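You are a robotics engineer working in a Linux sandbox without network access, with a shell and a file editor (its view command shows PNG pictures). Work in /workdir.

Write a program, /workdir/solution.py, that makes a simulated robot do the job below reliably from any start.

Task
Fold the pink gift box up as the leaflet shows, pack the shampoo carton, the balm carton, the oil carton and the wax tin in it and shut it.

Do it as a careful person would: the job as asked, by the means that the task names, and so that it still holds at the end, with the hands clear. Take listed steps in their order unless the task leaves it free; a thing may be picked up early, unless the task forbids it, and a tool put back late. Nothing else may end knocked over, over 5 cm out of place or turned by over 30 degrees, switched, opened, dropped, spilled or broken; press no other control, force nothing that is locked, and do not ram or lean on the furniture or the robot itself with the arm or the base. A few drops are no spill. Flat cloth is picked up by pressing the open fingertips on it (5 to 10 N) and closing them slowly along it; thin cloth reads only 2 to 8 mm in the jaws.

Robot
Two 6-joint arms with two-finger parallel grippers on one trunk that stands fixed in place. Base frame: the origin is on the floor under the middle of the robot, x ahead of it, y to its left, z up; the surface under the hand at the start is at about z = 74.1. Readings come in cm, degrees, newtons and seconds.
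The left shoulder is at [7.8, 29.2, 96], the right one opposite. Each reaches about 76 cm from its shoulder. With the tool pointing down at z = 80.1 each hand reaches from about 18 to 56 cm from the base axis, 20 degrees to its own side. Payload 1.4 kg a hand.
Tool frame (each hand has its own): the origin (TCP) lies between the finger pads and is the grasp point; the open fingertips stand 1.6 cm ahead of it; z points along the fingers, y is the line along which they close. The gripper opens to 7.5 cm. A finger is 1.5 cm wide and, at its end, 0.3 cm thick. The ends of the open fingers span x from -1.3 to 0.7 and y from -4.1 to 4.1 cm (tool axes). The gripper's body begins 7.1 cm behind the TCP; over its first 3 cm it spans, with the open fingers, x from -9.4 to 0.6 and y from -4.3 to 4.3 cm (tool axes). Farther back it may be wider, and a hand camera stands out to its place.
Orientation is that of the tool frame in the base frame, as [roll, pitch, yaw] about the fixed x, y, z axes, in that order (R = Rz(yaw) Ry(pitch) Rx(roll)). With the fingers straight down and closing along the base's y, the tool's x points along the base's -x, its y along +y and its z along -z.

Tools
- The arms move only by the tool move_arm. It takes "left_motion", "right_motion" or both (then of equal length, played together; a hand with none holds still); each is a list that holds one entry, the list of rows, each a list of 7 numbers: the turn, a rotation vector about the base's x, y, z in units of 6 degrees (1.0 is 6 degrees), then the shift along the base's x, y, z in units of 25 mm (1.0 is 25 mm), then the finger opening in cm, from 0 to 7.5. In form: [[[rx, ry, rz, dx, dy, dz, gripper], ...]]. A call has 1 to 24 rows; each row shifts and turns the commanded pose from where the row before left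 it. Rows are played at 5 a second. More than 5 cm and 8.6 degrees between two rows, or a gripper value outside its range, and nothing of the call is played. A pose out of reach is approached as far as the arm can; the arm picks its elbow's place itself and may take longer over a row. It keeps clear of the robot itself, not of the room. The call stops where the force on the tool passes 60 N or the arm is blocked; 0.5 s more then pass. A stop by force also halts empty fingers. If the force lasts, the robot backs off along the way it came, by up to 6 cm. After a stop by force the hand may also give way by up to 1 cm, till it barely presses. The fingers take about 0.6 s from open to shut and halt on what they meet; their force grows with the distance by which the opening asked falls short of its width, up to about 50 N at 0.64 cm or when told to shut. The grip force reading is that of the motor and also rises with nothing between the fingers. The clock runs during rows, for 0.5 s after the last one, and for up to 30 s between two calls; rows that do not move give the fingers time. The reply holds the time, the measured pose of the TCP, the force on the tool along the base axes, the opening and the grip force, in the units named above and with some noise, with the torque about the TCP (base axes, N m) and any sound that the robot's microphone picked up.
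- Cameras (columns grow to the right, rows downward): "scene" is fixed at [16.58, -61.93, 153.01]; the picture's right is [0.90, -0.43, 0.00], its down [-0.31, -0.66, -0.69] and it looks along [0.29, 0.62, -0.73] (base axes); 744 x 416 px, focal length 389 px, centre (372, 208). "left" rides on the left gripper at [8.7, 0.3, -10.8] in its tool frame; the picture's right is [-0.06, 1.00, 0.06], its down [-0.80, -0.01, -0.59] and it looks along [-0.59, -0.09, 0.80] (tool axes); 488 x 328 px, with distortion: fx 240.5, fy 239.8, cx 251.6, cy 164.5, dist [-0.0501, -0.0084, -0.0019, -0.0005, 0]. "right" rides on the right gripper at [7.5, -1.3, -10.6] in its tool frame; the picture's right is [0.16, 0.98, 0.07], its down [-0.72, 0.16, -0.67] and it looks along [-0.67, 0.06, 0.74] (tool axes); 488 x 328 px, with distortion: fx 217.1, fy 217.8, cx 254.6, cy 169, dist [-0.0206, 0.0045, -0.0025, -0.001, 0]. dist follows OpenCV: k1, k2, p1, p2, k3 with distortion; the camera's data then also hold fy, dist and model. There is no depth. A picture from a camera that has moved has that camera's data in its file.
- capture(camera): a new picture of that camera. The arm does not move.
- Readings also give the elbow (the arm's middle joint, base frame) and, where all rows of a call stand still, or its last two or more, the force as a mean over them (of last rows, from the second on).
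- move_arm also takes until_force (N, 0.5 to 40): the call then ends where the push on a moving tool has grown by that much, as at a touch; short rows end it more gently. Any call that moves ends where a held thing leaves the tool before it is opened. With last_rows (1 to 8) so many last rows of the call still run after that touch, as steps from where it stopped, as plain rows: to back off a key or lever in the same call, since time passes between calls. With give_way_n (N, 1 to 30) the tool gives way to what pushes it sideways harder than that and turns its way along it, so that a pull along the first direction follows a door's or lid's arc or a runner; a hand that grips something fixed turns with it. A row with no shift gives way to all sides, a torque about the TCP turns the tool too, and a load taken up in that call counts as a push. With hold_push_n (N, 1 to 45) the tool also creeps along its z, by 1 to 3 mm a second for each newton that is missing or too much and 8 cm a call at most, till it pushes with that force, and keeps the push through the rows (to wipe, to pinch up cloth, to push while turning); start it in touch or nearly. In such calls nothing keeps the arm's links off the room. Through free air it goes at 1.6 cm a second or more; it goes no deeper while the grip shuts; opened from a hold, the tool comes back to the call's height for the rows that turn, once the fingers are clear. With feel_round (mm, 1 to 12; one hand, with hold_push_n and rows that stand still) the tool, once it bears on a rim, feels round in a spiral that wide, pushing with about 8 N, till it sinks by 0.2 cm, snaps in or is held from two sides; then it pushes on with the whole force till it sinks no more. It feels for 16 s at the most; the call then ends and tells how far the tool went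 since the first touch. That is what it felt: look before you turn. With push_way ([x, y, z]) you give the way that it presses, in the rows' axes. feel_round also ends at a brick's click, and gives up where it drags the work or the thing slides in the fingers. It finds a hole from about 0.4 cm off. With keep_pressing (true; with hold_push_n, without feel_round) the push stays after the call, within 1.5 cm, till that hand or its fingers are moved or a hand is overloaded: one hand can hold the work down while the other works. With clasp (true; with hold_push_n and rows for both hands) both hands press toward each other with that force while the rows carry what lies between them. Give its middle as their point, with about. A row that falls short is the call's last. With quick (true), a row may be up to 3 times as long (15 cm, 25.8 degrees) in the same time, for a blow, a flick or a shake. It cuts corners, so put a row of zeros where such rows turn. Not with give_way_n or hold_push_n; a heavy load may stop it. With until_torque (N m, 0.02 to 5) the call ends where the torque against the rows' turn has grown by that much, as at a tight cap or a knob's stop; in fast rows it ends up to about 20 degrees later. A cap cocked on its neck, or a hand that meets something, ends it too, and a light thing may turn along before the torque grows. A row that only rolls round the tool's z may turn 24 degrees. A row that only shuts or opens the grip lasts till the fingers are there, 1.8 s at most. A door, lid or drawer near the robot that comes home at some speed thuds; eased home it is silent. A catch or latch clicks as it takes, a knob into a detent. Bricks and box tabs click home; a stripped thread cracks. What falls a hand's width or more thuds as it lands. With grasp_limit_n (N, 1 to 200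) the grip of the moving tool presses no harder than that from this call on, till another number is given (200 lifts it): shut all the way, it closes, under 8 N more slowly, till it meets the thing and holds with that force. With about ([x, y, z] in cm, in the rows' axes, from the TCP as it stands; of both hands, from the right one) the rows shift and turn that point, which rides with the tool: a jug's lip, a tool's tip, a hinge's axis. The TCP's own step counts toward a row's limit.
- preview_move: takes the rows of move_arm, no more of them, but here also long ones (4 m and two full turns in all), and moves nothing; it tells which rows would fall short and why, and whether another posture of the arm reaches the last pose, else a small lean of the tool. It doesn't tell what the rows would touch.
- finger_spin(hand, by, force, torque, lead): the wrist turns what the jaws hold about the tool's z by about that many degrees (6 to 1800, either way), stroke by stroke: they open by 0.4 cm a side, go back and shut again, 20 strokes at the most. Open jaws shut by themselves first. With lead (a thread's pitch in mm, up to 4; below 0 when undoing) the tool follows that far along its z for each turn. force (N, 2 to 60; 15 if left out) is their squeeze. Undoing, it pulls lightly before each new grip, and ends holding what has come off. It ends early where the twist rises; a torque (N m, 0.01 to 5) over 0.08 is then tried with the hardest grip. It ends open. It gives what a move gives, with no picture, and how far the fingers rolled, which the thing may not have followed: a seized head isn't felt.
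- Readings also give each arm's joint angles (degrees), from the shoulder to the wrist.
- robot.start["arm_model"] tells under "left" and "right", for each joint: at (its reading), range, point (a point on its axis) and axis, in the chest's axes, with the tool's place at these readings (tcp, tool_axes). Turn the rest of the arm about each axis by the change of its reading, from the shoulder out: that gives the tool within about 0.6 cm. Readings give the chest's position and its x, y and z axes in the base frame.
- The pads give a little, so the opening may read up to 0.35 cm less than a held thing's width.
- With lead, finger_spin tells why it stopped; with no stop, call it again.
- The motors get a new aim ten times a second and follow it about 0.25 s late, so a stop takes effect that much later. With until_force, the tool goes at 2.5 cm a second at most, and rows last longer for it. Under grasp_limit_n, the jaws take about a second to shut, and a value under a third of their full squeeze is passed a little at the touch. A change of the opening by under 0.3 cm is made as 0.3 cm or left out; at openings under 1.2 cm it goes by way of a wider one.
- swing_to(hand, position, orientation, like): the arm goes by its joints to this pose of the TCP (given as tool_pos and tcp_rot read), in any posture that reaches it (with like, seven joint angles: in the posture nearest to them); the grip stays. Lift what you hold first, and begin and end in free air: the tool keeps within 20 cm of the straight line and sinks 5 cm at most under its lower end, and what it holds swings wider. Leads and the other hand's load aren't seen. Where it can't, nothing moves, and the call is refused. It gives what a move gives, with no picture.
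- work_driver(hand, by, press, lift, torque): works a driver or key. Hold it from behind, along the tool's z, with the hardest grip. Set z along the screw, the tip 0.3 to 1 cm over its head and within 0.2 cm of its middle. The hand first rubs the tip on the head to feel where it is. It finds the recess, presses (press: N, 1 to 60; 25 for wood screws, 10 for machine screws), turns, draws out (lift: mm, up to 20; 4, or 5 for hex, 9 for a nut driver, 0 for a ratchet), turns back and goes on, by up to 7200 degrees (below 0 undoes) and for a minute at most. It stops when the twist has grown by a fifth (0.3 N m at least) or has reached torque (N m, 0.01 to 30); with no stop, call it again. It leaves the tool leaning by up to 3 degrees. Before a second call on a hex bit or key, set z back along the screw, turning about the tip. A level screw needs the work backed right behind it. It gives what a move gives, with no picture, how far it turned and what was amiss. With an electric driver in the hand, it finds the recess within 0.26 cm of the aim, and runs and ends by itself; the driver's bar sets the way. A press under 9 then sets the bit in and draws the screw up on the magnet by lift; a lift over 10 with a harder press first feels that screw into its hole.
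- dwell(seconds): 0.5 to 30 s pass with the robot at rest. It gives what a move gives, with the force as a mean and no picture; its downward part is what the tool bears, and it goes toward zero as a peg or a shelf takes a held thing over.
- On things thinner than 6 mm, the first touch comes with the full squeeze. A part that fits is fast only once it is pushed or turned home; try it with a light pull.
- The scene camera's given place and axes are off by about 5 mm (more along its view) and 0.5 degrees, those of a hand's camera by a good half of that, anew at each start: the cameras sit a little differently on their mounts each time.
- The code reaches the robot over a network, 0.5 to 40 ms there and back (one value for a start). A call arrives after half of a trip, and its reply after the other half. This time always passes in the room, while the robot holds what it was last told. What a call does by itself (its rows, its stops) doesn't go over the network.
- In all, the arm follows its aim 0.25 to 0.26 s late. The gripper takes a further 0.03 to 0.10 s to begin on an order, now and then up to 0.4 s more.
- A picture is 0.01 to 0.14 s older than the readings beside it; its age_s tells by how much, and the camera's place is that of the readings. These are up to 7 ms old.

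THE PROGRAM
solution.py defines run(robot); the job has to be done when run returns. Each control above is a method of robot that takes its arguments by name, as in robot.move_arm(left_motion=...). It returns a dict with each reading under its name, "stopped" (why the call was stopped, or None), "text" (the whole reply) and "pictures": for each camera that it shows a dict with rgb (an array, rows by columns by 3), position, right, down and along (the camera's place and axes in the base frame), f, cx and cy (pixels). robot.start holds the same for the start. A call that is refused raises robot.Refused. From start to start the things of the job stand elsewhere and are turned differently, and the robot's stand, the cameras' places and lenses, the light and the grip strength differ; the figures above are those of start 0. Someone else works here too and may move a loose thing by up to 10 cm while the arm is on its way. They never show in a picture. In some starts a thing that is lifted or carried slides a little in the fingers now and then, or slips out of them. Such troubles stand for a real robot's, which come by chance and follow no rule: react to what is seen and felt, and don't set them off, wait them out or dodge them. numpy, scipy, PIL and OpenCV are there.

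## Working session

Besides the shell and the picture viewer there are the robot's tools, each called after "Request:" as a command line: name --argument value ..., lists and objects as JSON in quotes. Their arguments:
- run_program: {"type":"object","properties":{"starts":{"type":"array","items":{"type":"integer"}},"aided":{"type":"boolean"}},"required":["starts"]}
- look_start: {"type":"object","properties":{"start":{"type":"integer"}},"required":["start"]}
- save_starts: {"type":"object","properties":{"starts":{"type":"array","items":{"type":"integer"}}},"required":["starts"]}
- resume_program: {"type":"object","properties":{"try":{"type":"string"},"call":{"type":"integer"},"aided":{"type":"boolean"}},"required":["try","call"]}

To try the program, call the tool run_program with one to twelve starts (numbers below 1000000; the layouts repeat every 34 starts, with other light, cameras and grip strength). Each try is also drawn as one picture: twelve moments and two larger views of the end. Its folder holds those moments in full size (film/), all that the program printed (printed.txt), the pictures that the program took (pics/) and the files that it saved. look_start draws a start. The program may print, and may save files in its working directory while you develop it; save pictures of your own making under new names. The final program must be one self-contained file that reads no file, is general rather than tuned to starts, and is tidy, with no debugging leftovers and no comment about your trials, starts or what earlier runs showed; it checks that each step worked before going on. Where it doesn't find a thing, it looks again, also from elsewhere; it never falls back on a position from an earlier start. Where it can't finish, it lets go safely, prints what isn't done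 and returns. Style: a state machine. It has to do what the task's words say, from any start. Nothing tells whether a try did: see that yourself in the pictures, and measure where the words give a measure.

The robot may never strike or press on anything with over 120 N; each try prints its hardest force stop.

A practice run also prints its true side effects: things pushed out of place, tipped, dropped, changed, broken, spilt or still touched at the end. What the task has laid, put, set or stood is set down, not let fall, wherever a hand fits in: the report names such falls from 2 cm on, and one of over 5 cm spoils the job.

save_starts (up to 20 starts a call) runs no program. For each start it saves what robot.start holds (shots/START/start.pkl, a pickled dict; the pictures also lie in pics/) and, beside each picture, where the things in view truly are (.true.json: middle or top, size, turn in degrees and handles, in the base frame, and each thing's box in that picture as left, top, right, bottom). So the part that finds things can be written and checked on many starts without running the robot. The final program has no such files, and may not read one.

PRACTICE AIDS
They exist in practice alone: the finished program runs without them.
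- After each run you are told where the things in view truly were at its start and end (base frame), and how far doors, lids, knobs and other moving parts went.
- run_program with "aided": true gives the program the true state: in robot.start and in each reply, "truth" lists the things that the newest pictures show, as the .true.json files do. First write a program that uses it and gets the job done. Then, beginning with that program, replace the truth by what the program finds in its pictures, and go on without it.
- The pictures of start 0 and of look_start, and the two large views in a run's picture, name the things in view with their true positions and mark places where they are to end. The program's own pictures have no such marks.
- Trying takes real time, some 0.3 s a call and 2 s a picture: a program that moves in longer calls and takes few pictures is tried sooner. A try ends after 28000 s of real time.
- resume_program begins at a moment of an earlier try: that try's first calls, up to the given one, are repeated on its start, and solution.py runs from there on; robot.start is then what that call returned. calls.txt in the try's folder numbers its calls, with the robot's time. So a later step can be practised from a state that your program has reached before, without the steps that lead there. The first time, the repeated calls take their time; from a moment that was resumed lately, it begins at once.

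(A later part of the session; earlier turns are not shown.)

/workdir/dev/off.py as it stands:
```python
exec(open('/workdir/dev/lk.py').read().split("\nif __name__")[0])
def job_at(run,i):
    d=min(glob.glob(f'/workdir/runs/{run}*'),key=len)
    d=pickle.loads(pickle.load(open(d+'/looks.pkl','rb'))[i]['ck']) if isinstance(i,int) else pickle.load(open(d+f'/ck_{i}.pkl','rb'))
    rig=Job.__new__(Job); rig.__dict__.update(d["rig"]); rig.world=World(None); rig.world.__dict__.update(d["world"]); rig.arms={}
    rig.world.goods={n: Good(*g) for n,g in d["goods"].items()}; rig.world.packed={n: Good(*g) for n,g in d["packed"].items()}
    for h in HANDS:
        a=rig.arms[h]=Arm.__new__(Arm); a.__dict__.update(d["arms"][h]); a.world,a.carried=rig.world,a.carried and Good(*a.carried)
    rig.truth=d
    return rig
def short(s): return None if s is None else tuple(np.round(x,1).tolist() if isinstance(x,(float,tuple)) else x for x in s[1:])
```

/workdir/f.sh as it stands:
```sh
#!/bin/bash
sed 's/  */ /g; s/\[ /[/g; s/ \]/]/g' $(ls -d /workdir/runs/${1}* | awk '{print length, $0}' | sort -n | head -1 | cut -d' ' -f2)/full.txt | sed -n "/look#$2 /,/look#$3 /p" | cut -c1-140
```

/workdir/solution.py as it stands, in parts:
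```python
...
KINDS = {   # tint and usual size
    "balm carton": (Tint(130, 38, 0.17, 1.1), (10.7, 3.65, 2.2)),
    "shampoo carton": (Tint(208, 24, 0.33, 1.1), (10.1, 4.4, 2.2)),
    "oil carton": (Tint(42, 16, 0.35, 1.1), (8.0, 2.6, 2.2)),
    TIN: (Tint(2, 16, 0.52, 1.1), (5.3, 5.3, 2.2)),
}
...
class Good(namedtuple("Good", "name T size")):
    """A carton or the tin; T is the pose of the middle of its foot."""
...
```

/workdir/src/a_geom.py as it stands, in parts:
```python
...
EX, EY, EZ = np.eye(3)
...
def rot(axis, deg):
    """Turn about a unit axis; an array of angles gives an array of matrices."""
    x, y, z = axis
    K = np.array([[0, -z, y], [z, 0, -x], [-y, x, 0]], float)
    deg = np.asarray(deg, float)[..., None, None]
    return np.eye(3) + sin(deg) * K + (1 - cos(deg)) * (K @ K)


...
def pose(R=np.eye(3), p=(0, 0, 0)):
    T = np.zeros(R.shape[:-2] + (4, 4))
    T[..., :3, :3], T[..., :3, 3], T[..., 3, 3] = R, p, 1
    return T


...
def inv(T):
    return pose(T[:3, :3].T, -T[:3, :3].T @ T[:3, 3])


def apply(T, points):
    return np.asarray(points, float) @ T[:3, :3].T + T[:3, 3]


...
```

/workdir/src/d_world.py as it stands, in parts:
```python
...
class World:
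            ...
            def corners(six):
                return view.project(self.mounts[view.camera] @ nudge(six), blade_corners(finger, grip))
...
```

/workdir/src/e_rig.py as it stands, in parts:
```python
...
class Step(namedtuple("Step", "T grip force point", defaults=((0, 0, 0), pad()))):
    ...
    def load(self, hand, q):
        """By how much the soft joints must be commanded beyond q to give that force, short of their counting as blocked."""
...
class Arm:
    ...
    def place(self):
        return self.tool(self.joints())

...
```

```bash
cd /workdir && grep -B9 -A2 "arm was blocked" runs/105_start15/full.txt | sed 's/  */ /g; s/\[ /[/g' | cut -c1-200; echo; ./f.sh 105_start1 125 138 | cut -c1-190 
```

```text
 l [-5.8 23.7 -0.1] m [-0.4 -0.1 -0.4] F [-1 -1 -33] g7.5/0 
 l [-5.7 23.8 -0.1] m [-0.3 -0. -0.4] F [3 0 -34] g7.1/11 
 l [-5.7 24. -0. ] m [-0. 0.2 0. ] F [12 -1 -40] g7.0/17 w-=4
 l [-5.8 24. -0. ] m [-0. -0. 0.] F [13 1 -38] g7.0/15 w-=9
 l [-5.8 24. 0. ] m [-0. 0. 0.1] F [14 1 -38] g7.0/13 w-=13
 l [-5.7 23.9 0.2] m [0.2 -0. 0.2] F [12 -1 -38] g6.9/16 w-=18
 l [-5.7 23.9 0.3] m [0. -0. 0.1] F [14 -1 -37] g6.9/13 w-=22
 l [-5.6 23.9 0.3] m [0.1 -0. 0.1] F [12 -2 -38] g6.8/16 w-=27
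 l [-5.7 23.9 0.4] m [0. 0. 0.] F [13 -1 -39] g6.8/12 w-=31
 >> stopped in row 3 (left hand): the arm was blocked (hand on something outside); the commanded pose is now the measured one
 l [-6.5 24.4 0.9] m [-0.8 0.5 0.5] F [1 1 -1] g6.4/0 w-=12 lid=2
SETBACK the left arm was stopped play ['fold_tucks', 'crease', 'f']

 look#125 c1132 rs 0.79 [-0.2 0.3 -0.2 -0.5] 
 r [-9.2 0. 6.] m [0. 0. 0.2] F [-1 0 0] g3.5/0 
 r [-9.3 -0.1 5.8] m [-0.1 -0.1 -0.] F [0 0 -1] g3.5/0 
 r [-9.1 0. 2.9] m [0.1 0. 0.1] F [1 1 -1] g0.2/32 
 r [-3.5 -0.2 2.9] m [-0. 0. -0.1] F [0 1 0] g0.2/32 box=46.3,-8.3,5,t0
 r [-9.1 0.1 2.9] m [0. 0. 0.] F [1 1 -1] g0.2/32 
 r [-9.2 0.2 2.9] m [-0.1 0.2 0.] F [1 1 1] g3.5/0 
 r [-9. 0.3 7.6] m [0.1 0. 0.] F [0 1 0] g3.5/0 
 look#126 c1142 lrs 0.86 [-0.2 0.3 -0.2 -0.2] 
 l [-1.9 33.4 7.5] m [0.1 -0. -0.] F [0 0 0] g0.1/0 
 r [2. -12.4 8.] m [0. -0.2 0.1] F [2 -1 0] g0.2/0 
 look#127 c1147 lrs 0.85 [-0.2 0.3 -0.2 -0.2] 
 r [2. -9.7 1.1] m [0. -0. 0.1] F [-1 1 0] g0.2/0 
 r [2. -9. 0.5] m [-0. -0.2 0.3] F [-2 2 -8] g0.2/0 
 raise_lid left back 2 -90 35 lid 28.2
 l [-2.2 32.8 7.5] m [-0.2 -0.1 -0.1] F [0 -1 0] g0.1/0 
 l [-2.2 32.9 1.9] m [-0.2 -0. 0.] F [0 0 -1] g0.1/0 
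 l [-2.2 32.9 1.9] m [-0.2 0. 0.] F [1 0 -1] g0.1/0 
 l [-1.9 32.9 1.9] m [0.1 0. 0.] F [0 0 -1] g0.1/0 
 l [-2.3 33.1 0.8] m [-0.3 0.2 -0.6] F [1 0 -1] g0.1/0 
 l [-1.9 20.1 12.7] m [0.1 0.2 0.] F [-1 0 1] g0.1/0 lid=3 box=46.4,-8.8,6,t0
 l [-1.8 14.5 3.2] m [0.2 0.1 0.2] F [1 -1 -2] g0.1/0 back=37
 l [-1.7 7.1 7.6] m [0.3 0.2 0.8] F [2 -4 -2] g0.1/0 back=91 lid=14 be+=91
 look#128 c1161 lrs 0.84 [-0.3 0.4 -0.2 -0.2] back:90/91 lid:16/14
 l [-2.1 14.1 8.6] m [-0.1 0.1 0.1] F [0 1 1] g0.1/0 back=57 lid=2
 l [-2.1 3.1 7.4] m [-0.1 0. 0.2] F [1 -2 -2] g6.2/0 w-=88 back=91 lid=64 box=45.9,-9.0,10,t0
 r [1.8 -8.8 0.5] m [0.1 -0.1 0.2] F [-5 0 1] g0.2/0 
 r [1.9 -12.2 8.9] m [-0.1 -0. -0.1] F [0 0 0] g0.2/0 
 look#129 c1169 lrs 0.75 [-0.1 0.3 -0.3 -0.5] back:91/90 lid:64/64
 tuck_flap left back 1.2 -90 35 right front 2 90 4 66
 r [2.1 -8.4 11.7] m [0.1 -0.1 -0.1] F [1 0 1] g0.2/0 
 r [2.1 -8.3 11.8] m [0.1 -0. -0.] F [2 0 0] g0.2/0 
 look#130 c1172 r 0.96 [-0.1 0.3 -0.3 -0.5] 
 r [1.7 -8.3 10.8] m [-0.3 0. -0.1] F [3 -1 0] g0.2/0 
 r [2. -8.4 10.8] m [0. -0.1 -0.1] F [3 -1 0] g0.2/0 
 r [2. -7.8 9.7] m [-0. -0. 0.1] F [0 1 -1] g0.2/0 lid=66 flap=64
 l [-1.4 3.4 7.1] m [-0.2 0.3 -0.1] F [2 -3 -2] g6.2/1 lid=68 flap=61
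 r [2.1 -7.4 9.2] m [0.1 0.1 0.] F [-6 5 -1] g0.2/0 back=89 lid=71
 l [-1.5 3.4 7.1] m [-0.3 0.3 -0.2] F [1 -1 -1] g6.2/0 
 r [2.1 -7.1 8.8] m [0.1 -0.2 -0.] F [1 3 -1] g0.2/0 lid=73 flap=67
 l [-1.5 3.4 7.] m [-0.4 0.3 -0.3] F [1 -4 -2] g6.2/0 
 r [2.2 -6.4 8.4] m [0.2 -0.1 -0.2] F [3 5 -1] g0.2/0 be-=89 back=86 lid=78 flap=84 box=46.1,-8.7,12,t0
 l [-1.6 3.6 6.8] m [-0.4 0.5 -0.5] F [1 -2 -2] g6.2/0 flap=72
 r [2.2 -6.5 8.4] m [0.2 -0.1 -0.2] F [-3 5 -1] g0.2/0 
 l [-1.6 3.7 6.7] m [-0.4 0.6 -0.6] F [-1 -5 -4] g6.2/1 flap=70
 look#131 c1187 lrs 0.79 [-0.2 0.3 -0.3 -0.5] flap:73/70
 r [1.8 -6.9 8.6] m [0.4 -0.6 -0.1] F [4 5 -1] g0.1/0 
 l [-1.6 3.5 6.8] m [-0.6 0.4 -0.5] F [-1 -2 -2] g6.3/1 
 r [1.9 -6.7 8.6] m [0.4 -0.3 -0.] F [0 6 -3] g0.1/0 
 l [-1.6 3.5 6.8] m [-0.6 0.4 -0.5] F [0 -6 -1] g6.3/2 
 look#132 c1194 lrs 0.79 [-0.1 0.3 -0.3 -0.] flap:70/70
SETBACK the flap does not bend in tuck_flap ['shut', 'f', 'tuck_flap']
 cpu 8
== recover
 l [-1.5 6.8 5.1] m [-0.1 0.8 0.] F [0 -2 0] g6.2/0 flap=61 box=45.8,-7.5,15,t0
 r [1.8 -6.9 8.5] m [0.1 0.2 0.1] F [4 -1 0] g0.2/0 flap=55
 l [-1.5 7. 5.4] m [-0. 0.1 0.2] F [0 1 0] g7.5/0 
 r [1.9 -6.7 8.5] m [0.1 0.2 -0.] F [-1 1 -2] g3.7/0 
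 r [1.9 -6.7 11.5] m [0. 0.1 -0.] F [0 0 1] g3.7/0 lid=76
 l [-1.5 7. 8.8] m [0. 0. 0.3] F [-1 -1 0] g7.5/0 lid=68 box=45.9,-7.8,15,t0
 l [-3.2 46.2 17.5] m [0. 0.1 0.1] F [0 0 1] g7.5/0 
 r [-20.4 -23.4 17.4] m [0.2 0.3 -0.] F [-1 0 0] g3.7/0 back=48 lid=44
 look#133 c1205 lrs 0.81 [-0.1 0.2 -0.2 0.1] back:48/48 lid:44/44 flap:70/55
 l [-2.5 22.6 15.3] m [-0. 0.2 -0.1] F [0 -1 0] g0.5/0 be+=89
 r [-11.2 -10.4 15.4] m [0.1 -0. -0.] F [0 0 0] g0.6/0 
 look#134 c1210 lrs 0.83 [-0.1 0.2 -0.2 0.3] back:46/48 lid:46/44 flap:69/55
 look#135 c1213 lrs 0.84 [-0.1 0.1 -0.2 0.3] flap:69/55
 cpu 8
== fold_tucks
 l [-2. 45.8 17.6] m [0.2 -0. 0.2] F [-1 0 0] g0.5/0 
 r [-0.7 -7.6 7.5] m [-0.3 -0.1 -0.] F [-1 0 0] g0.4/0 
 l [-1.5 7.2 17.8] m [-0.6 1. -2.5] F [-2 1 -1] g0.2/0 back=57 lid=50
 look#136 c1219 lrs 0.52 [-0.1 0.1 -0.2 0.3] flap:68/55
 look#137 c1222 lrs 0.85 [-0.1 0.2 -0.2 0.3] back:56/57 lid:52/50
 press right [0.0, -7.8, 5.0] 330 0 0.3 12
 r [-0.3 -7.7 6.] m [-0.3 0. -0.] F [1 0 0] g0.4/0 
 r [-0.2 -7.7 5.8] m [-0.2 0. -0.2] F [2 0 0] g0.4/0 
 r [-0. -7.7 6.] m [-0. 0. -0.] F [1 0 1] g0.4/0 
 r [0.2 -7.7 5.3] m [0.2 0. 0.3] F [0 1 -12] g0.4/0 
 >> left hand out of reach, approached as far as the arm can: row 4 (row 4: the arm would meet the other arm; short by 1.4 cm and 2.0 degree
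 l [-2.3 7.8 11.5] m [-2.3 6.3 -0.9] F [1 -1 -1] g0.2/0 back=59 lid=60
SETBACK the left arm fell short play ['fold_tucks', 'lay_lid_back', 'settle']
 cpu 6
== recover
 >> left hand out of reach, approached as far as the arm can: row 2 (row 2: joint 4 at its end (1 is at the shoulder); short by 2.9 cm and 2
 l [-1.8 7.6 14.7] m [0.5 -0.2 3.2] F [-1 2 -1] g0.2/0 lid=52
SETBACK the left arm fell short play ['recover', 'relax', 'go']
 cpu 0
== recover
 l [-1.2 7.6 17.9] m [0.7 0. 3.2] F [-4 5 0] g0.2/0 back=57 lid=50
 r [-0.2 -7.4 5.7] m [0. 0.1 0.3] F [2 0 1] g0.4/0 
 >> left hand out of reach, approached as far as the arm can: row 7 (row 7: joint 4 at its end (1 is at the shoulder); short by 0.6 cm and 0
 l [-0.6 7.5 20.9] m [0.6 -0. 3.] F [1 -1 0] g3.6/0 lid=48
 r [-0.2 -7.4 5.8] m [0.1 0. 0.2] F [2 0 1] g3.8/0 
 l [-0.1 7.5 23.6] m [0.5 -0.1 2.7] F [0 -1 0] g3.6/0 
 r [-0.2 -7.6 7.6] m [-0. -0.2 0.1] F [0 0 1] g3.8/0 
 l [-2.4 45.6 17.8] m [-0.3 -0.2 0.4] F [0 0 0] g3.6/0 
 r [-21.1 -23.8 17.5] m [0.1 -0.2 0.1] F [-1 1 0] g3.8/0 back=51
 look#138 c1239 lrs 0.79 [-0.1 0.2 -0.2 0.1] back:49/51 lid:50/47
```

```bash
cd /workdir && ./f.sh 105_start1 138 199 | cut -c1-150 | grep -v "^ [lr] .*/[0-9]* $" | tail -48
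```

```text
CK fold_tucks c1284 t=1787 fe-=90 inner=92 rim=87 s-=90 front=89 be-=86 w-=88 fe+=90 back=44 lid=43 flap=55 w+=94 be+=89 s+=89 box=45.8,-7.8
 cpu 17
== pack
CK pack c1284 t=1787 fe-=90 inner=92 rim=87 s-=90 front=89 be-=86 w-=88 fe+=90 back=44 lid=43 flap=55 w+=94 be+=89 s+=89 box=45.8,-7.8,16,t0
 cpu 0
== shut
 look#147 c1289 lrs 0.80 [-0.2 0.2 -0.2 -0.] inner:99/92 rim:80/87
 raise_lid left back -2 -90 4 lid 28.2
 l [0.4 6.7 6.3] m [-1.6 -0.2 -0.6] F [1 -2 -3] g0.2/0 back=87 lid=55 box=46.0,-8.5,15,t0
 look#148 c1304 lrs 0.66 [-0.3 0.4 -0.2 -0.4] inner:99/92 rim:80/87 back:86/87 lid:56/55
 l [0. 14.7 7.6] m [-2. 0.7 -0.9] F [-1 0 2] g0.2/0 back=51 lid=46
 l [0.6 2.1 9.6] m [-1.4 -1. 2.4] F [2 -4 -12] g6.4/0 back=90 lid=73
 r [-2. -12.5 9.1] m [0. -0.3 0.1] F [0 -1 0] g0.3/0 lid=78
 look#149 c1312 lrs 0.79 [-0.2 0.3 -0.2 -0.5] inner:99/92 rim:80/87 back:91/90 lid:78/78
 l [0.6 2. 10.1] m [-1.2 -1.5 2.1] F [0 0 -9] g6.8/0 lid=84
 look#150 c1316 lrs 0.64 [-0.1 0.6 -0.2 -0.2] inner:99/92 rim:80/87 back:97/90 lid:77/84
 l [0.4 2.2 10.9] m [-1.2 -1.8 2.3] F [0 2 -6] g7.2/0 back=86 lid=77 flap=53
 look#151 c1320 lrs 0.72 [-0.2 0.3 -0.2 -0.9] inner:99/92 rim:80/87 back:86/86 lid:77/77
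 l [0.2 2.7 11.1] m [-1.3 -1.7 2.1] F [1 0 -5] g7.5/0 back=84 lid=70
 look#152 c1324 lrs 0.70 [-0.2 0.4 -0.2 -0.9] inner:99/92 rim:80/87 back:86/84 lid:68/70
 tuck_flap left back -1.4 -90 4 right front -2 90 35 44.0
 look#153 c1327 r 0.86 [-0.2 0.4 -0.2 -0.8] inner:99/92 rim:80/87
 r [-2.2 -7.6 10.1] m [-0.2 0.1 -0.] F [1 1 -1] g0.3/0 flap=62
 r [-2.2 -7.3 9.6] m [-0.2 0. 0.] F [-1 1 -1] g0.3/0 flap=71
 r [-2.3 -6.9 8.9] m [-0.3 -0. -0.3] F [1 3 -2] g0.3/0 lid=72 flap=85
 r [-2.3 -6.3 8.6] m [-0.3 -0. -0.4] F [3 4 -2] g0.3/0 flap=99
 look#154 c1341 lrs 0.67 [-0.1 0.3 -0.2 -0.2] inner:99/92 rim:80/87 flap:104/99
 r [-2.2 -6.4 8.5] m [-0.4 -0.1 -0.4] F [1 4 -1] g0.3/0 flap=102
 look#155 c1348 lrs 0.68 [-0.1 0.3 -0.2 -0.2] inner:99/92 rim:80/87 flap:107/103 w+:100/93
 r [-2.7 -6.3 6.9] m [-0.7 0.2 -0.8] F [0 3 -1] g0.3/0 back=86 lid=77 flap=107 box=45.7,-8.3,12,t0
 r [-2.8 -6.3 5.7] m [-0.9 0.3 -0.8] F [2 4 -1] g0.3/0 lid=81
 l [0.3 2.8 10.6] m [-1.1 -0.9 2.3] F [1 -6 -11] g7.1/0 flap=109
 r [-2.9 -6.2 5.] m [-0.9 0.5 -0.2] F [3 2 -4] g0.2/0 lid=84 flap=111
 l [0.4 2.8 10.2] m [-1. -0.6 2.2] F [1 -5 -13] g6.8/0 flap=113
 r [-1.9 -8.9 7.7] m [0. -0. -0.] F [-1 0 1] g0.1/0 lid=82 flap=91
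 l [0.6 0.9 7.9] m [-0.8 -1.7 2.4] F [1 -3 -17] g6.1/0 box=46.1,-9.4,12,t0
 look#156 c1360 lrs 0.87 [-0.3 0.3 -0.2 -0.5] inner:99/92 rim:80/87 lid:80/82 w+:102/93
 r [-2.7 -7.8 5.1] m [-0.7 -0.1 0.1] F [3 0 -16] g1.8/0 lid=93 flap=87
 l [0.6 4.3 6.5] m [-0.1 -0.4 -0.1] F [-1 -1 -6] g5.8/0 back=90
 l [-0.5 4.2 8.5] m [-1.2 -0.1 -3.] F [0 0 1] g7.5/0 back=87 flap=85
 look#157 c1369 lrs 0.85 [-0.3 0.3 -0.2 -0.2] inner:99/92 rim:80/87 back:88/87 lid:92/94 w+:104/93
CK shut c1369 t=1887 fe-=90 inner=92 rim=87 s-=90 front=89 be-=86 w-=88 fe+=90 back=87 lid=94 flap=85 w+=93 be+=89 s+=90 box=46.1,-9.4,12,t0
 cpu 19
== clear_up
 look#158 c1374 lrs 0.84 [-0.2 0.2 -0.2 -0.2] inner:99/92 rim:80/87 back:88/87 lid:93/94 w+:104/93
CK clear_up c1374 t=1899 fe-=90 inner=92 rim=87 s-=90 front=89 be-=86 w-=88 fe+=90 back=87 lid=94 flap=85 w+=93 be+=89 s+=90 box=46.1,-9.4,1
 cpu 4
END call 1374 t=1899 fe-=90 inner=92 rim=87 s-=90 front=89 be-=86 w-=88 fe+=90 back=87 lid=94 flap=85 w+=93 be+=89 s+=90 box=46.1,-9.4,12,t0
```

```bash
cd /workdir && grep -h "out of reach" runs/105*/full.txt runs/089*/full.txt | cut -c1-420 | head -8; cat dev/hook.py | sed -n 1,200p | grep -n "text" ; grep -n "" runs/105_start1/calls.txt | sed -n 1226,1232p | cut -c1-300
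```

```text
  >> left hand out of reach, approached as far as the arm can: row 4 (row 4: the arm would meet the other arm; short by 1.4 cm and 2.0 degrees)
  >> left hand out of reach, approached as far as the arm can: row 2 (row 2: joint 4 at its end (1 is at the shoulder); short by 2.9 cm and 2.0 degrees)
  >> left hand out of reach, approached as far as the arm can: row 7 (row 7: joint 4 at its end (1 is at the shoulder); short by 0.6 cm and 0.0 degrees)
  >> left hand out of reach, approached as far as the arm can: row 7 (row 7: the arm would meet the other arm; short by 0.9 cm and 0.0 degrees)
  >> left hand out of reach, approached as far as the arm can: row 1 (row 1: the arm would meet the other arm; short by 0.9 cm and 1.0 degrees)
  >> left hand out of reach, approached as far as the arm can: row 1 (row 1: the arm would meet the other arm; short by 0.8 cm and 1.0 degrees)
  >> left hand out of reach, approached as far as the arm can: row 1 (row 1: the arm would meet the other arm; short by 0.7 cm and 1.0 degrees)
  >> left hand out of reach, approached as far as the arm can: row 12 (row 12: the arm would meet the other arm; short by 0.7 cm and 0.0 degrees)
38:                for l in r["text"].split("\n"):
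1226:1226 1706.4 s move_arm
1227:1227 1707.7 s move_arm
1228:1228 1708.6 s move_arm
1229:1229 1709.4 s move_arm
1230:1230 1710.3 s move_arm
1231:1231 1712.3 s move_arm
1232:1232 1713.6 s move_arm
```

```bash
cd /workdir && cat dev/hook.py dev/xl.py dev/x1.py dev/x2.py
```

```text
# ======== dev hook
import pickle, base64, zlib, traceback, time
np.set_printoptions(suppress=True, linewidth=200, precision=2)
SHORT = {"left side":"side-","right side":"side+","left front ear":"front ear-","right front ear":"front ear+","left back ear":"back ear-","right back ear":"back ear+","front wall":"front","wall top":"rim","inner wall":"inner","back wall":"back","lid":"lid","left lid wing":"wing-","right lid wing":"wing+","lid flap":"flap"}
AB = {n: n.replace("front ear", "fe").replace("back ear", "be").replace("side", "s").replace("wing", "w") for n in NAMES}
class Dev:
    ang = {}; box = None; things = {}; calls = 0; clock = 0; verbose = True; rig = None; looks = []; cheat = True; said = {}; keep = True; fine = ()
def P(*a, files=("out.txt", "full.txt")):
    for n in files:
        with open(n, "a") as f: f.write(" ".join(str(x) for x in a) + "\n")
def V(*a): P(*a, files=("full.txt",))
def dnote(r):
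    for t in r.get("truth") or []:
        n = t["name"].replace("pink gift box ", "")
        if n in SHORT: Dev.ang[SHORT[n]] = t["now"]
        elif n == "pink gift box": Dev.box = t
        else: Dev.things[n] = t
    Dev.clock = r.get("clock", Dev.clock)
def differs(n, a):
    b = Dev.said.get(n, 0)
    if n != "box": return abs(a - b) >= 2
    return b == 0 or (abs(np.array(a.replace("t", "").split(","), float) - np.array(b.replace("t", "").split(","), float)) > (0.25, 0.25, 1.5, 1.5)).any()
def tstr(full=False):
    now = {AB[n]: int(round(a)) for n, a in Dev.ang.items()}
    if Dev.box: now["box"] = "%.1f,%.1f,%.0f,t%s" % (*Dev.box["centre"][:2], Dev.box["yaw"], Dev.box["tilt"])
    s = " ".join(f"{n}={a}" for n, a in now.items() if (a != 0 if full else differs(n, a)))
    Dev.said.update({n: a for n, a in now.items() if full or differs(n, a)})
    return s
class Spy:
    def __init__(s, r): s._r = r; s.start = r.start; s.Refused = r.Refused; dnote(r.start)
    def __getattr__(s, n):
        def f(**kw):
            Dev.calls += 1
            r = getattr(s._r, n)(**kw); dnote(r)
            if n != "capture":
                for l in r["text"].split("\n"):
                    if not l.startswith(("clock", "left_", "right_", "chest")) and "joints allow" not in l and "stops so far" not in l: P("  >>", l[:200])
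            return r
        return f
_go = Arm.go
def go(self, *steps, **kw):
    try: _go(self, *steps, **kw)
    finally:
        if steps:
            B = inv(self.world.box()); s = steps[-1]; t = tstr()
            (P if Dev.verbose > (not t) else V)(f"  {self.hand[0]}", apply(B @ self.place(), s.point).round(1), "m", (B[:3, :3] @ self.miss(s)).round(1), "F", (B[:3, :3] @ -self.force).round().astype(int), "g%.1f/%.0f" % (self.width, self.squeeze), t, *["%.1f" % a for n, a in sorted(Dev.ang.items()) if AB[n] in Dev.fine])
Arm.go = go
_look = Rig.look
def slim(v):
    return dict(camera=v.camera, T=v.T, pic=v.pic, free=np.packbits(v.free), read=v.read, bend=v.bend)
_vi = View.__init__
def vi(self, camera, picture, gains=1):
    _vi(self, camera, picture, gains); self.pic = dict(picture, gains=gains); self.pic["rgb"] = cv2.imencode(".png", np.asarray(picture["rgb"], np.uint8))[1]
View.__init__ = vi
def look(self, cameras=(*HANDS, "scene"), doubts=None, earlier=()):
    W = self.world; x0, P0 = W.x.copy(), W.P.copy()
    views = _look(self, cameras, doubts, earlier)
    if Dev.keep: Dev.looks.append(dict(views=[slim(v) for v in (*earlier, *views)], ck=pickle.dumps(snap(self)), x=x0, P=P0, x1=W.x.copy(), doubts=doubts, ang=dict(Dev.ang), box=Dev.box, things=dict(Dev.things), mounts=W.mounts, call=Dev.calls))
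    hit, due = map(np.array, W.support(views, W.x, 1.5, False))
    bad = {n: (round(W.angle(n)), round(a)) for n, a in Dev.ang.items() if abs(W.angle(n) - a) > 5 + 12 * (a < 0) or n in "&".join(doubts or {}).split("&")}
    e = W.x[:4] - [*Dev.box["centre"][:2], Dev.box["foot_top_z"][0], Dev.box["yaw"]] if Dev.box else W.x[:4]
    loud = bad or Dev.verbose > 1 or abs(e[:3]).max() > 2.5 or hit.sum() < 0.5 * due.sum()
    (P if loud else V)(f" look#{len(Dev.looks)-1} c{Dev.calls}", "".join(c[0] for c in cameras), "%.2f" % (hit.sum() / (due.sum() + 1)), e.round(1), " ".join(f"{AB[n]}:{a}/{b}" for n, (a, b) in bad.items()))
    if Dev.cheat:
        for n, (a, b) in bad.items():
            if abs(a - b) > 6: W.expect(n, b, 2)
    return views
Rig.look = look
def snap(rig):
    return dict(world={k: v for k, v in rig.world.__dict__.items() if k not in ("goods", "packed")}, goods={n: tuple(g) for n, g in rig.world.goods.items()}, packed={n: tuple(g) for n, g in rig.world.packed.items()},
             arms={h: {k: (v and tuple(v) if k == "carried" else v) for k, v in a.__dict__.items() if k not in ("robot", "world", "mate")} for h, a in rig.arms.items()},
             rig={k: v for k, v in rig.__dict__.items() if k not in ("robot", "world", "arms")}, ang=Dev.ang, box=Dev.box, things=Dev.things, calls=Dev.calls)
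def checkpoint(rig, tag):
    pickle.dump(snap(rig), open(f"ck_{tag}.pkl", "wb")); P(f"CK {tag} c{Dev.calls} t={Dev.clock:.0f}", tstr(True))
def restore(cls, robot):
    d = pickle.loads(zlib.decompress(base64.b64decode(CK)))
    rig = cls.__new__(cls); rig.__dict__.update(d["rig"]); rig.robot = robot
    rig.world = World(None); rig.world.__dict__.update(d["world"]); rig.arms = {}
    rig.world.goods = {n: Good(*g) for n, g in d["goods"].items()}
    rig.world.packed = {n: Good(*g) for n, g in d.get("packed", {}).items()}
    for h in HANDS:
        a = rig.arms[h] = Arm.__new__(Arm); a.clicks = 0; a.__dict__.update(d["arms"][h]); a.robot, a.world, a.carried = robot, rig.world, a.carried and Good(*a.carried)
    for h in HANDS: rig.arms[h].mate = rig.arms[OTHER[h]]
    if any(len(r) > 2 for r in rig.doubts.values()): rig.doubts = {}
    Dev.ang, Dev.box, Dev.things, Dev.calls = d["ang"], d["box"], d["things"], d["calls"]; tstr()
    return rig
def short(s): return None if s is None else " ".join(str(np.round(x, 1).tolist() if isinstance(x, (float, tuple)) else x) for x in s[1:])
def run(robot):
    try: main(Spy(robot))
    except Halt: pass
    except Exception: P(traceback.format_exc()[-900:])
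    P(f"END call {Dev.calls} t={Dev.clock:.0f}", tstr(True))
    pickle.dump(Dev.looks, open("looks.pkl", "wb"))
_attempt = attempt
class Halt(Exception): pass
Dev.until = None; Dev.fails = 0; Dev.maxfails = 99; Dev.ck = True
def attempt(job, step):
    t = time.process_time(); P("==", step.__name__)
    try: step(job); ok = True
    except (Setback, job.robot.Refused) as e: P("SETBACK", str(e)[:200], traceback.extract_tb(e.__traceback__)[-1].name, [f.name for f in traceback.extract_tb(e.__traceback__)[1:4]]); ok = False
    if ok and Dev.ck and step.__name__ != "recover": checkpoint(job, step.__name__)
    P("   cpu %.0f" % (time.process_time() - t))
    Dev.fails += not ok
    if Dev.fails > Dev.maxfails or (ok and step.__name__ == Dev.until): raise Halt
    return ok
def trace(cls, *names):
    for n in names:
        def f(self, *a, _f=getattr(cls, n), _n=n, **k):
            P(" ", _n, *[short(x) if isinstance(x, (Stance, Astride, Hold)) else x.name if isinstance(x, Good) else x.hand if isinstance(x, Arm) else np.round(x, 1) if isinstance(x, (float, np.ndarray)) else x for x in a]); return _f(self, *a, **k)
        setattr(cls, n, f)
trace(Folder, "drag", "slide", "crack", "ratchet", "poke_ear", "turn_ear", "scoop_front", "roll_front", "seat_front", "curl_front", "press_tabs", "raise_lid", "press", "bear_down")
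trace(Packer, "pick", "stow", "draw_near", "set_down"); trace(Job, "tuck_flap")
def main(robot):
    Dev.cheat = False; Dev.verbose = 0; Dev.maxfails = 7; Dev.until = None
    work(restore(Job, robot) if CK else Job(robot), State[START])
def main(robot):
    Dev.cheat = False; Dev.verbose = 1; Dev.maxfails = 0; Dev.until = None
    work(restore(Job, robot) if CK else Job(robot), State[START])
```

```bash
cd /workdir && cat src/f_pack.py; grep -n "KINDS" -A6 src/e_goods.py | head -12; grep -h "^CK pack" runs/105*/full.txt runs/089*/full.txt runs/082*/full.txt | grep -o " w[+-]=[0-9]*" | tr -d '\n'
```

```text
# ---------------------------------------------------------------- packing

BITE = 1.25   # how far below a good's top the fingertips reach


class Grasp(namedtuple("Grasp", "hand turn lean")):
    """A hand that closes across a good's width."""

    def step(self, good, opening, rise=0.0):
        R, point = rot(EZ, heading(good.T[:, 0]) + self.turn) @ DOWN @ rot(EY, -self.lean), np.array([-0.25, 0, 1.6])
        return Step(tool_at(R, good.place() + (good.size[2] - BITE + rise) * EZ, point),
                    min(good.size[1] + opening, WIDE), point=point)


class Hook(namedtuple("Hook", "outward slant turn length")):
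    """Shut fingers that reach over a good in this direction, to draw it so far the other way."""

    def step(self, good, drawn, pull=0.0):
        F, point = rot(EZ, self.outward), np.array([-0.4, 0, 1.6])
        beyond = ((good.corners() - good.place()) @ F[:, 0]).max() + 1.1 * np.tan(RAD * (self.slant + 16)) - drawn
        R = F @ rot(EY, -self.slant) @ rot(EZ, self.turn) @ DOWN
        return Step(tool_at(R, good.place() + F @ (beyond, 0, 1.2), point), 0.2, -pull * F[:, 0], point)


class Packer(Rig):
    """The ways of finding, fetching and stowing the goods."""

    def find_goods(self, views, names):
        """Takes for each good the find on which the views agree best."""
        world, eyes, poses = self.world, [self.world.eye(view) for view in views], self.world.poses()
        for name in names:
            masks = [cv2.dilate(view.tinted(KINDS[name][0]), np.ones((5, 5))) for view in views]
            best = (1.0, None)
            for good, score in itertools.chain(*[spot_good(*seen, name, poses, world.x[2]) for seen in zip(views, eyes)]):
                for view, eye, mask in zip(views, eyes, masks):
                    px = view.project(eye, good.dots(0.8))[None]
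                    score += 0.5 * np.mean(view.shows(px) * (2.0 * sample(mask, px) - 1))
                if self.inland(good.place()) > 0 and score > best[0]:
                    best = (score, good)
            world.goods.pop(name, None)
            if best[1]:
                world.goods[name] = best[1]

    def seek_goods(self, names, views=()):
        """Looks for these goods from where the hands are, then from elsewhere."""
        self.find_goods([*views, *self.look()], names)
        for (x, y, turn), hand in itertools.product(((32, 36, 0), (24, 44, 45), (22, 22, -20), (36, 12, -30)), HANDS):
            missing = [name for name in names if name not in self.world.goods]
            if missing:
                self.alone(hand, Step(pose(rot(EZ, turn * SIDE[hand]) @ DOWN, (x, y * SIDE[hand], self.world.x[2] + 21)), 3))
                self.find_goods(self.look(), missing)

    def sight(self, view, guess, resize=0.005):
        """The good as the view shows it near the guess, or None."""
        eye, poses = self.world.eye(view), self.world.poses()
        hull = cv2.convexHull(np.float32(view.project(eye, guess.corners())))
        near = [blob for blob in blobs(view, guess.name) if cv2.intersectConvexConvex(hull, blob)[0] > 0.25 * cv2.contourArea(blob)]
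        if near:
            good, overlap = fit_good(view, eye, cv2.convexHull(np.vstack(near))[:, 0], guess, poses, resize)
            if overlap > 0.55:
                return good
        return None

    def slot(self, good):
        """Where the good is let down in the box, and how it is then slid to make room for the next one."""
        (length, width, _), packed = good.size, [other.corners() for other in self.world.packed.values()]
        if not packed:
            x, y, turn, slide = width / 2 - 7.2, 0.2, 90, (0, 0)
        elif len(packed) == 1:
            left = packed[0][:, 0].max()
            x, y, turn = (left + 8.9) / 2, 6.8 - width / 2, 0
            slide = (left + length / 2 + 0.1 - x, 0.2)
        elif len(packed) == 2:
            back = packed[1][:, 1].min()
            x, y, turn = 7.0 - width / 2, (back - 7.35) / 2, 90
            slide = (0, back - length / 2 - 0.1 - y)
        else:
            x, y = (packed[0][:, 0].max() + packed[2][:, 0].min()) / 2, (packed[1][:, 1].min() - 6.5) / 2
            turn, slide = 0, (0, 0)
        box = self.world.box()
        return good._replace(T=box @ pose(rot(EZ, turn), (x, y, BOARD))), box[:3, :2] @ slide

    def grasps(self, good, opening):
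        """Ranked ways of holding the good where it is."""
        options = []
        for hand, turn, lean in itertools.product(HANDS, range(0, 360, 30 if good.name == TIN else 180), (0, 10, 20, 30, -10, -20)):
            grasp = Grasp(hand, turn, lean)
            options.append((0.0015 * lean ** 2, hand, [grasp.step(good, opening, rise) for rise in (0, 7.5)], grasp))
        return self.rank(options, self.standing(good.name), (), self.leeway(good))

    def leeway(self, good):
        """How far a hand may enter the leaflet's space, since the good lies free there."""
        return max(7 - self.off_leaflet(good.place()), 0)

    def draw_near(self, good):
        """Hooks the fingers behind a good that no hand can take, and draws it to where one can."""
        hand = "left" if good.place()[1] > 0 else "right"
        arm, blocks, options = self.arms[hand], self.standing(good.name) + panel_blocks(self.world.poses()), []
        outward = heading(good.place()[:2] - SHOULDER[hand][:2])
        for veer, length in itertools.product(range(-80, 81, 20), range(3, 22, 3)):
            shift = -length * rot(EZ, outward + veer)[:, 0]
            swept = good.dots() + np.linspace(0, shift, 8)[:, None]
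            gaps = np.min([block_distance(swept - 2 * EZ, *block).min(1) for block in blocks], 0)
            if gaps.min() > min(gaps[0] - 0.2, 1.5) and self.inland(swept[-1]).min() > 3:
                ease = self.best(self.grasps(good.moved(pose(p=0.85 * shift)), 2.4))[0]
                cost = min(0.1 * length + 0.01 * abs(veer) - ease, 16 - 0.4 * length * cos(veer))
                hooks = [Hook(outward + veer, slant, turn, length) for slant in (10, 25, 38, 50) for turn in (90, -90)]
                options += [(cost + 0.0008 * hook.slant ** 2, hand, [hook.step(good, -1).raised(6), hook.step(good, -1),
                                                                     hook.step(good, length)], hook) for hook in hooks]
        hook = self.best(self.rank(options, self.standing(good.name), (), self.leeway(good) + 2))[1]
        if hook is None:
            raise Setback(f"the {good.name} is out of reach")
        self.alone(hand, hook.step(good, -1))
        good = self.confirm(hand, good)
        arm.settle(hook.step(good, -1))
        arm.go(hook.step(good, 0, 1), hook.step(good, hook.length, 1), speed=0.6, rest=1)
        arm.relax()
        self.world.goods[good.name] = good.moved(hook.step(good, hook.length).T @ inv(hook.step(good, 0).T))
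        self.lift(hand)

    def confirm(self, hand, good):
        """The good as the hand over it sees it."""
        seen = self.sight(self.picture(hand), good, 0.04)
        if seen is None or norm(seen.place() - good.place()) > 3:
            raise Setback(f"the {good.name} is not where it was")
        return seen

    def pick(self, good, grasp):
        arm = self.arms[grasp.hand]
        opening = 2.4 if self.room(grasp.hand, [grasp.step(good, 2.4)], self.standing(good.name))[0] > 1 else 1.2
        self.alone(grasp.hand, grasp.step(good, opening))
        good = self.confirm(grasp.hand, good)
        arm.settle(grasp.step(good, opening, 3))
        good = self.world.goods[good.name] = self.confirm(grasp.hand, good)
        arm.settle(grasp.step(good, opening, BITE + 0.6))
        arm.go(grasp.step(good, opening), speed=0.4, rest=1)
        if arm.miss(grasp.step(good, opening))[2] > 0.6:
            raise Setback(f"the fingers do not pass the {good.name}")
        arm.go(grasp.step(good, -1.2), rest=6, grasp_limit_n=9)
        if abs(arm.width - good.size[1]) > 0.7:
            raise Setback(f"the {good.name} is not in the jaws")
        arm.carry(good)
        del self.world.goods[good.name]
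        self.lift(grasp.hand)

    def check_load(self, arm):
        """Looks at the box, and at how the good now sits in the jaws."""
        view = self.look([arm.hand])[0]
        seen = self.sight(view, arm.carried.moved(arm.place()))
        if arm.width < arm.carried.size[1] - 0.9:
            raise Setback(f"the {arm.carried.name} has slipped out")
        if seen:
            arm.carry(seen)

    def stow(self, grasp):
        """Sets the carried good down in its slot."""
        arm, world = self.arms[grasp.hand], self.world

        def above(rise):
            step = grasp.step(self.slot(arm.carried)[0], 0)
            held, slot = arm.carried.moved(step.T), self.slot(arm.carried)[0]
            return Step(pose(p=slot.place() - held.place() + rise * EZ) @ step.T, arm.grip, point=step.point)

        self.alone(arm.hand, above(0))
        for _ in range(3):
            for rise in (5.8, 3.0):
                self.check_load(arm)
                arm.settle(above(rise))
            arm.go(above(1.2), speed=0.4, rest=1)
            if arm.miss(above(1.2))[2] < 0.5:
                break
            arm.go(above(5.8))
            world.loosen_box(0.5, 2)
            self.review(arm.hand)
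        else:
            raise Setback(f"the {arm.carried.name} does not go into its place")
        slid = above(0.15)._replace(T=pose(p=self.slot(arm.carried)[1]) @ above(0.15).T)
        arm.go(above(0.5), slid.raised(0.3), slid.raised(-0.15)._replace(force=-2 * EZ), speed=0.3, rest=1)
        world.packed[arm.carried.name] = arm.carried.moved(inv(world.box()) @ slid.raised(-0.15).T)
        self.open_jaws(arm)
        world.loosen_box(0.5, 2)
        self.review(arm.hand)

    def open_jaws(self, arm):
        arm.carried = None
        arm.relax()
        arm.go(arm.here()._replace(grip=min(arm.width + 1.0, WIDE)), speed=0.4, rest=2, grasp_limit_n=200)
        arm.go(arm.here().raised(2), speed=0.5)
        self.lift(arm.hand)

    def review(self, hand):
        """Measures where the packed goods lie."""
        world, view = self.world, self.look([hand, "scene"])[0]
        for name, good in world.packed.items():
            seen = self.sight(view, good.moved(world.box()))
            if seen:
                world.packed[name] = seen.moved(inv(world.box()))

    def set_down(self, arm, blocks=()):
        """Lowers the carried good on a free spot of the table, away from these blocks too."""
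        good, blocks, options = arm.carried, [*blocks, *self.standing(), *panel_blocks(self.world.poses())], []
        for x, y, turn in itertools.product(range(28, 53, 4), range(8, 53, 4), range(0, 360, 45)):
            lying = good._replace(T=pose(rot(EZ, turn), (x, y * SIDE[arm.hand], self.world.x[2])))
            gap = min(self.inland(lying.dots()).min(), *(block_distance(lying.dots(), *block).min() for block in blocks))
            step = Step(lying.T @ inv(good.T), arm.grip)
            options.append((0.02 * y - min(gap, 5), arm.hand, [step, step.raised(7.5)], step))
        step = self.best(self.rank(options))[1]
        self.lift(arm.hand)
        self.alone(arm.hand, step)
        arm.go(step.raised(1), step._replace(force=-2 * EZ), speed=0.6, rest=1)
        self.open_jaws(arm)
6:KINDS = {   # tint and usual size
7-    "balm carton": (Tint(130, 38, 0.17, 1.1), (10.7, 3.65, 2.2)),
8-    "shampoo carton": (Tint(208, 24, 0.33, 1.1), (10.1, 4.4, 2.2)),
9-    "oil carton": (Tint(42, 16, 0.35, 1.1), (8.0, 2.6, 2.2)),
10-    TIN: (Tint(2, 16, 0.52, 1.1), (5.3, 5.3, 2.2)),
11-}
12-COMPASS = rot(EZ, np.arange(0, 360, 10))[:, :2, 0]
--
39:    mask = cv2.morphologyEx(view.tinted(KINDS[name][0]), cv2.MORPH_OPEN, np.ones((3, 3))) * view.free
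40-    mask = cv2.morphologyEx(mask, cv2.MORPH_CLOSE, np.ones((7, 7)))
41-    hulls = [cv2.convexHull(contour) for contour in cv2.findContours(mask, cv2.RETR_EXTERNAL, cv2.CHAIN_APPROX_SIMPLE)[0]]
42-    return [np.float32(hull[:, 0]) for hull in hulls if cv2.contourArea(hull) > 60]
 w-=84 w+=94 w-=88 w+=94 w-=98 w+=95 w-=84 w+=95 w-=95 w+=95 w-=89 w+=98 w-=94 w+=95 w-=95 w+=95 w-=95 w+=95 w-=94 w+=94 w-=94 w+=96 w+=99 w-=94 w-=93 w+=90 w-=96 w+=95 w-=96 w+=96 w-=96 w+=95
```

```bash
cd /workdir && cat > dev/gp.py <<'E'
exec(open('/workdir/dev/off.py').read())
for d in sorted(sum([glob.glob(f'/workdir/runs/{r}*') for r in sys.argv[1].split(',')],[])):
    try: c=pickle.load(open(d+'/ck_pack.pkl','rb'))
    except Exception: continue
    b=c['box'];B=inv(pose(rot(EZ,b['yaw']),b['centre']));s=d.split('/')[-1]
    for n in KINDS:
        t=c['things'][n];g=Good(*c['packed'][n]);p=apply(B,t['centre']);e=g.corners()
        s+=" |%s x[%.1f %.1f] y[%.1f %.1f] e%.1f,%.1f z%.1f"%(n[0],e[:,0].min(),e[:,0].max(),e[:,1].min(),e[:,1].max(),*(p-g.place())[:2],p[2])
    print(s)
E
python3 dev/gp.py 082,089,105; grep -n "wing" src/b_blank.py
```

```text
082_start0 |b x[-7.4 -3.5] y[-4.8 6.0] e-0.1,-0.0 z1.2 |s x[-2.7 6.9] y[3.1 7.4] e-0.3,-0.2 z1.3 |o x[4.7 8.0] y[-5.6 2.7] e-0.6,-0.3 z1.3 |w x[-2.2 3.0] y[-4.2 0.9] e-0.2,-0.2 z1.3
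082_start10 |b x[-7.0 -3.3] y[-2.3 4.5] e0.1,1.0 z1.3 |s x[-3.1 7.2] y[3.2 8.0] e-0.0,-0.5 z1.3 |o x[4.4 7.3] y[-5.3 3.1] e-0.0,-0.2 z1.3 |w x[-1.8 3.0] y[-3.9 0.9] e0.0,-0.4 z1.2
082_start16 |b x[-7.7 -3.8] y[-4.5 5.5] e-0.0,-0.2 z1.3 |s x[-4.0 6.6] y[1.6 7.0] e-0.2,0.3 z1.3 |o x[4.4 7.1] y[-6.5 1.6] e-0.2,-0.1 z1.2 |w x[-2.4 2.8] y[-4.9 0.4] e-0.1,0.0 z1.2
089_start13 |b x[-7.3 -3.2] y[-5.2 6.0] e-0.2,0.1 z1.2 |s x[-3.4 6.7] y[3.3 8.7] e-0.5,0.0 z1.3 |o x[5.3 7.8] y[-2.7 3.6] e-0.7,0.2 z1.2 |w x[-2.4 2.9] y[-3.8 1.5] e-0.4,0.3 z1.3
089_start19 |b x[-7.9 -3.5] y[-5.2 4.9] e-0.1,0.3 z1.3 |s x[-3.8 6.8] y[2.4 7.2] e-0.2,-0.1 z1.3 |o x[4.6 7.5] y[-6.0 1.9] e-0.5,0.4 z1.4 |w x[-2.1 2.5] y[-4.3 0.3] e-0.0,0.1 z1.2
089_start22 |b x[-6.3 -2.2] y[-4.6 6.4] e0.4,-0.3 z1.3 |s x[-2.0 8.3] y[2.7 7.3] e0.0,-0.3 z1.2 |o x[4.2 7.2] y[-5.9 2.4] e0.1,-0.2 z1.2 |w x[-1.6 3.6] y[-4.5 0.6] e0.1,-0.2 z1.3
089_start9 |b x[-7.5 -3.8] y[-5.2 5.5] e0.3,-0.0 z1.3 |s x[-3.5 6.1] y[2.3 6.8] e0.1,-0.0 z1.2 |o x[4.5 7.3] y[-6.2 2.3] e-0.6,0.1 z1.3 |w x[-1.8 2.8] y[-4.5 0.0] e-0.3,0.0 z1.2
105_start1 |b x[-7.3 -3.5] y[-5.4 5.6] e0.2,-0.3 z1.4 |s x[-3.4 6.0] y[2.6 7.2] e-0.1,-0.5 z1.3 |o x[4.4 7.0] y[-4.8 2.9] e-0.1,-0.4 z1.3 |w x[-2.5 2.6] y[-4.6 0.5] e-0.1,-0.3 z1.4
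105_start15 |b x[-7.1 -3.7] y[-4.4 5.2] e-0.1,-0.1 z1.3 |s x[-3.4 6.9] y[3.0 8.1] e-0.4,-0.5 z1.3 |o x[4.6 8.2] y[-5.3 3.1] e-0.5,-0.2 z1.3 |w x[-2.4 2.8] y[-4.4 0.8] e-0.2,-0.2 z1.3
105_start17 |b x[-8.6 -2.9] y[-3.9 7.3] e0.4,-1.0 z1.2 |s x[-3.6 6.9] y[2.9 7.6] e0.2,-0.2 z1.3 |o x[4.6 7.3] y[-5.1 2.6] e0.0,-0.1 z1.2 |w x[-2.1 2.8] y[-4.4 0.5] e0.2,-0.1 z1.2
105_start18 |b x[-7.5 -3.8] y[-4.4 5.9] e0.2,-0.2 z1.3 |s x[-3.5 6.0] y[2.6 7.0] e-0.0,-0.3 z1.3 |o x[4.8 7.5] y[-5.9 2.2] e-0.1,-0.2 z1.3 |w x[-2.5 2.5] y[-4.5 0.6] e-0.1,-0.3 z1.3
105_start20 |b x[-7.4 -3.7] y[-5.1 5.2] e0.2,-0.1 z1.2 |s x[-4.0 6.3] y[2.9 8.0] e0.3,-0.7 z1.3 |o x[4.7 7.3] y[-4.9 2.6] e-0.1,-0.1 z1.3 |w x[-1.8 3.0] y[-4.2 0.6] e0.0,-0.1 z1.3
105_start21 |b x[-7.3 -3.6] y[-4.6 6.1] e-0.1,-0.2 z1.2 |s x[-3.5 7.4] y[2.1 7.7] e-0.2,-0.4 z1.2 |o x[4.5 7.3] y[-6.0 2.3] e-0.1,-0.1 z1.3 |w x[-2.4 2.9] y[-4.8 0.5] e-0.1,-0.1 z1.3
105_start5 |b x[-8.3 -4.1] y[-4.4 6.3] e-0.0,-0.1 z1.2 |s x[-3.4 7.5] y[1.7 7.9] e0.1,-0.6 z1.2 |o x[4.7 7.4] y[-6.4 1.6] e0.0,0.3 z1.4 |w x[-3.3 2.0] y[-3.2 2.0] e0.0,-0.1 z1.2
34:            ("wing", "lid", (8.7, 21.8), -s * EY,
```

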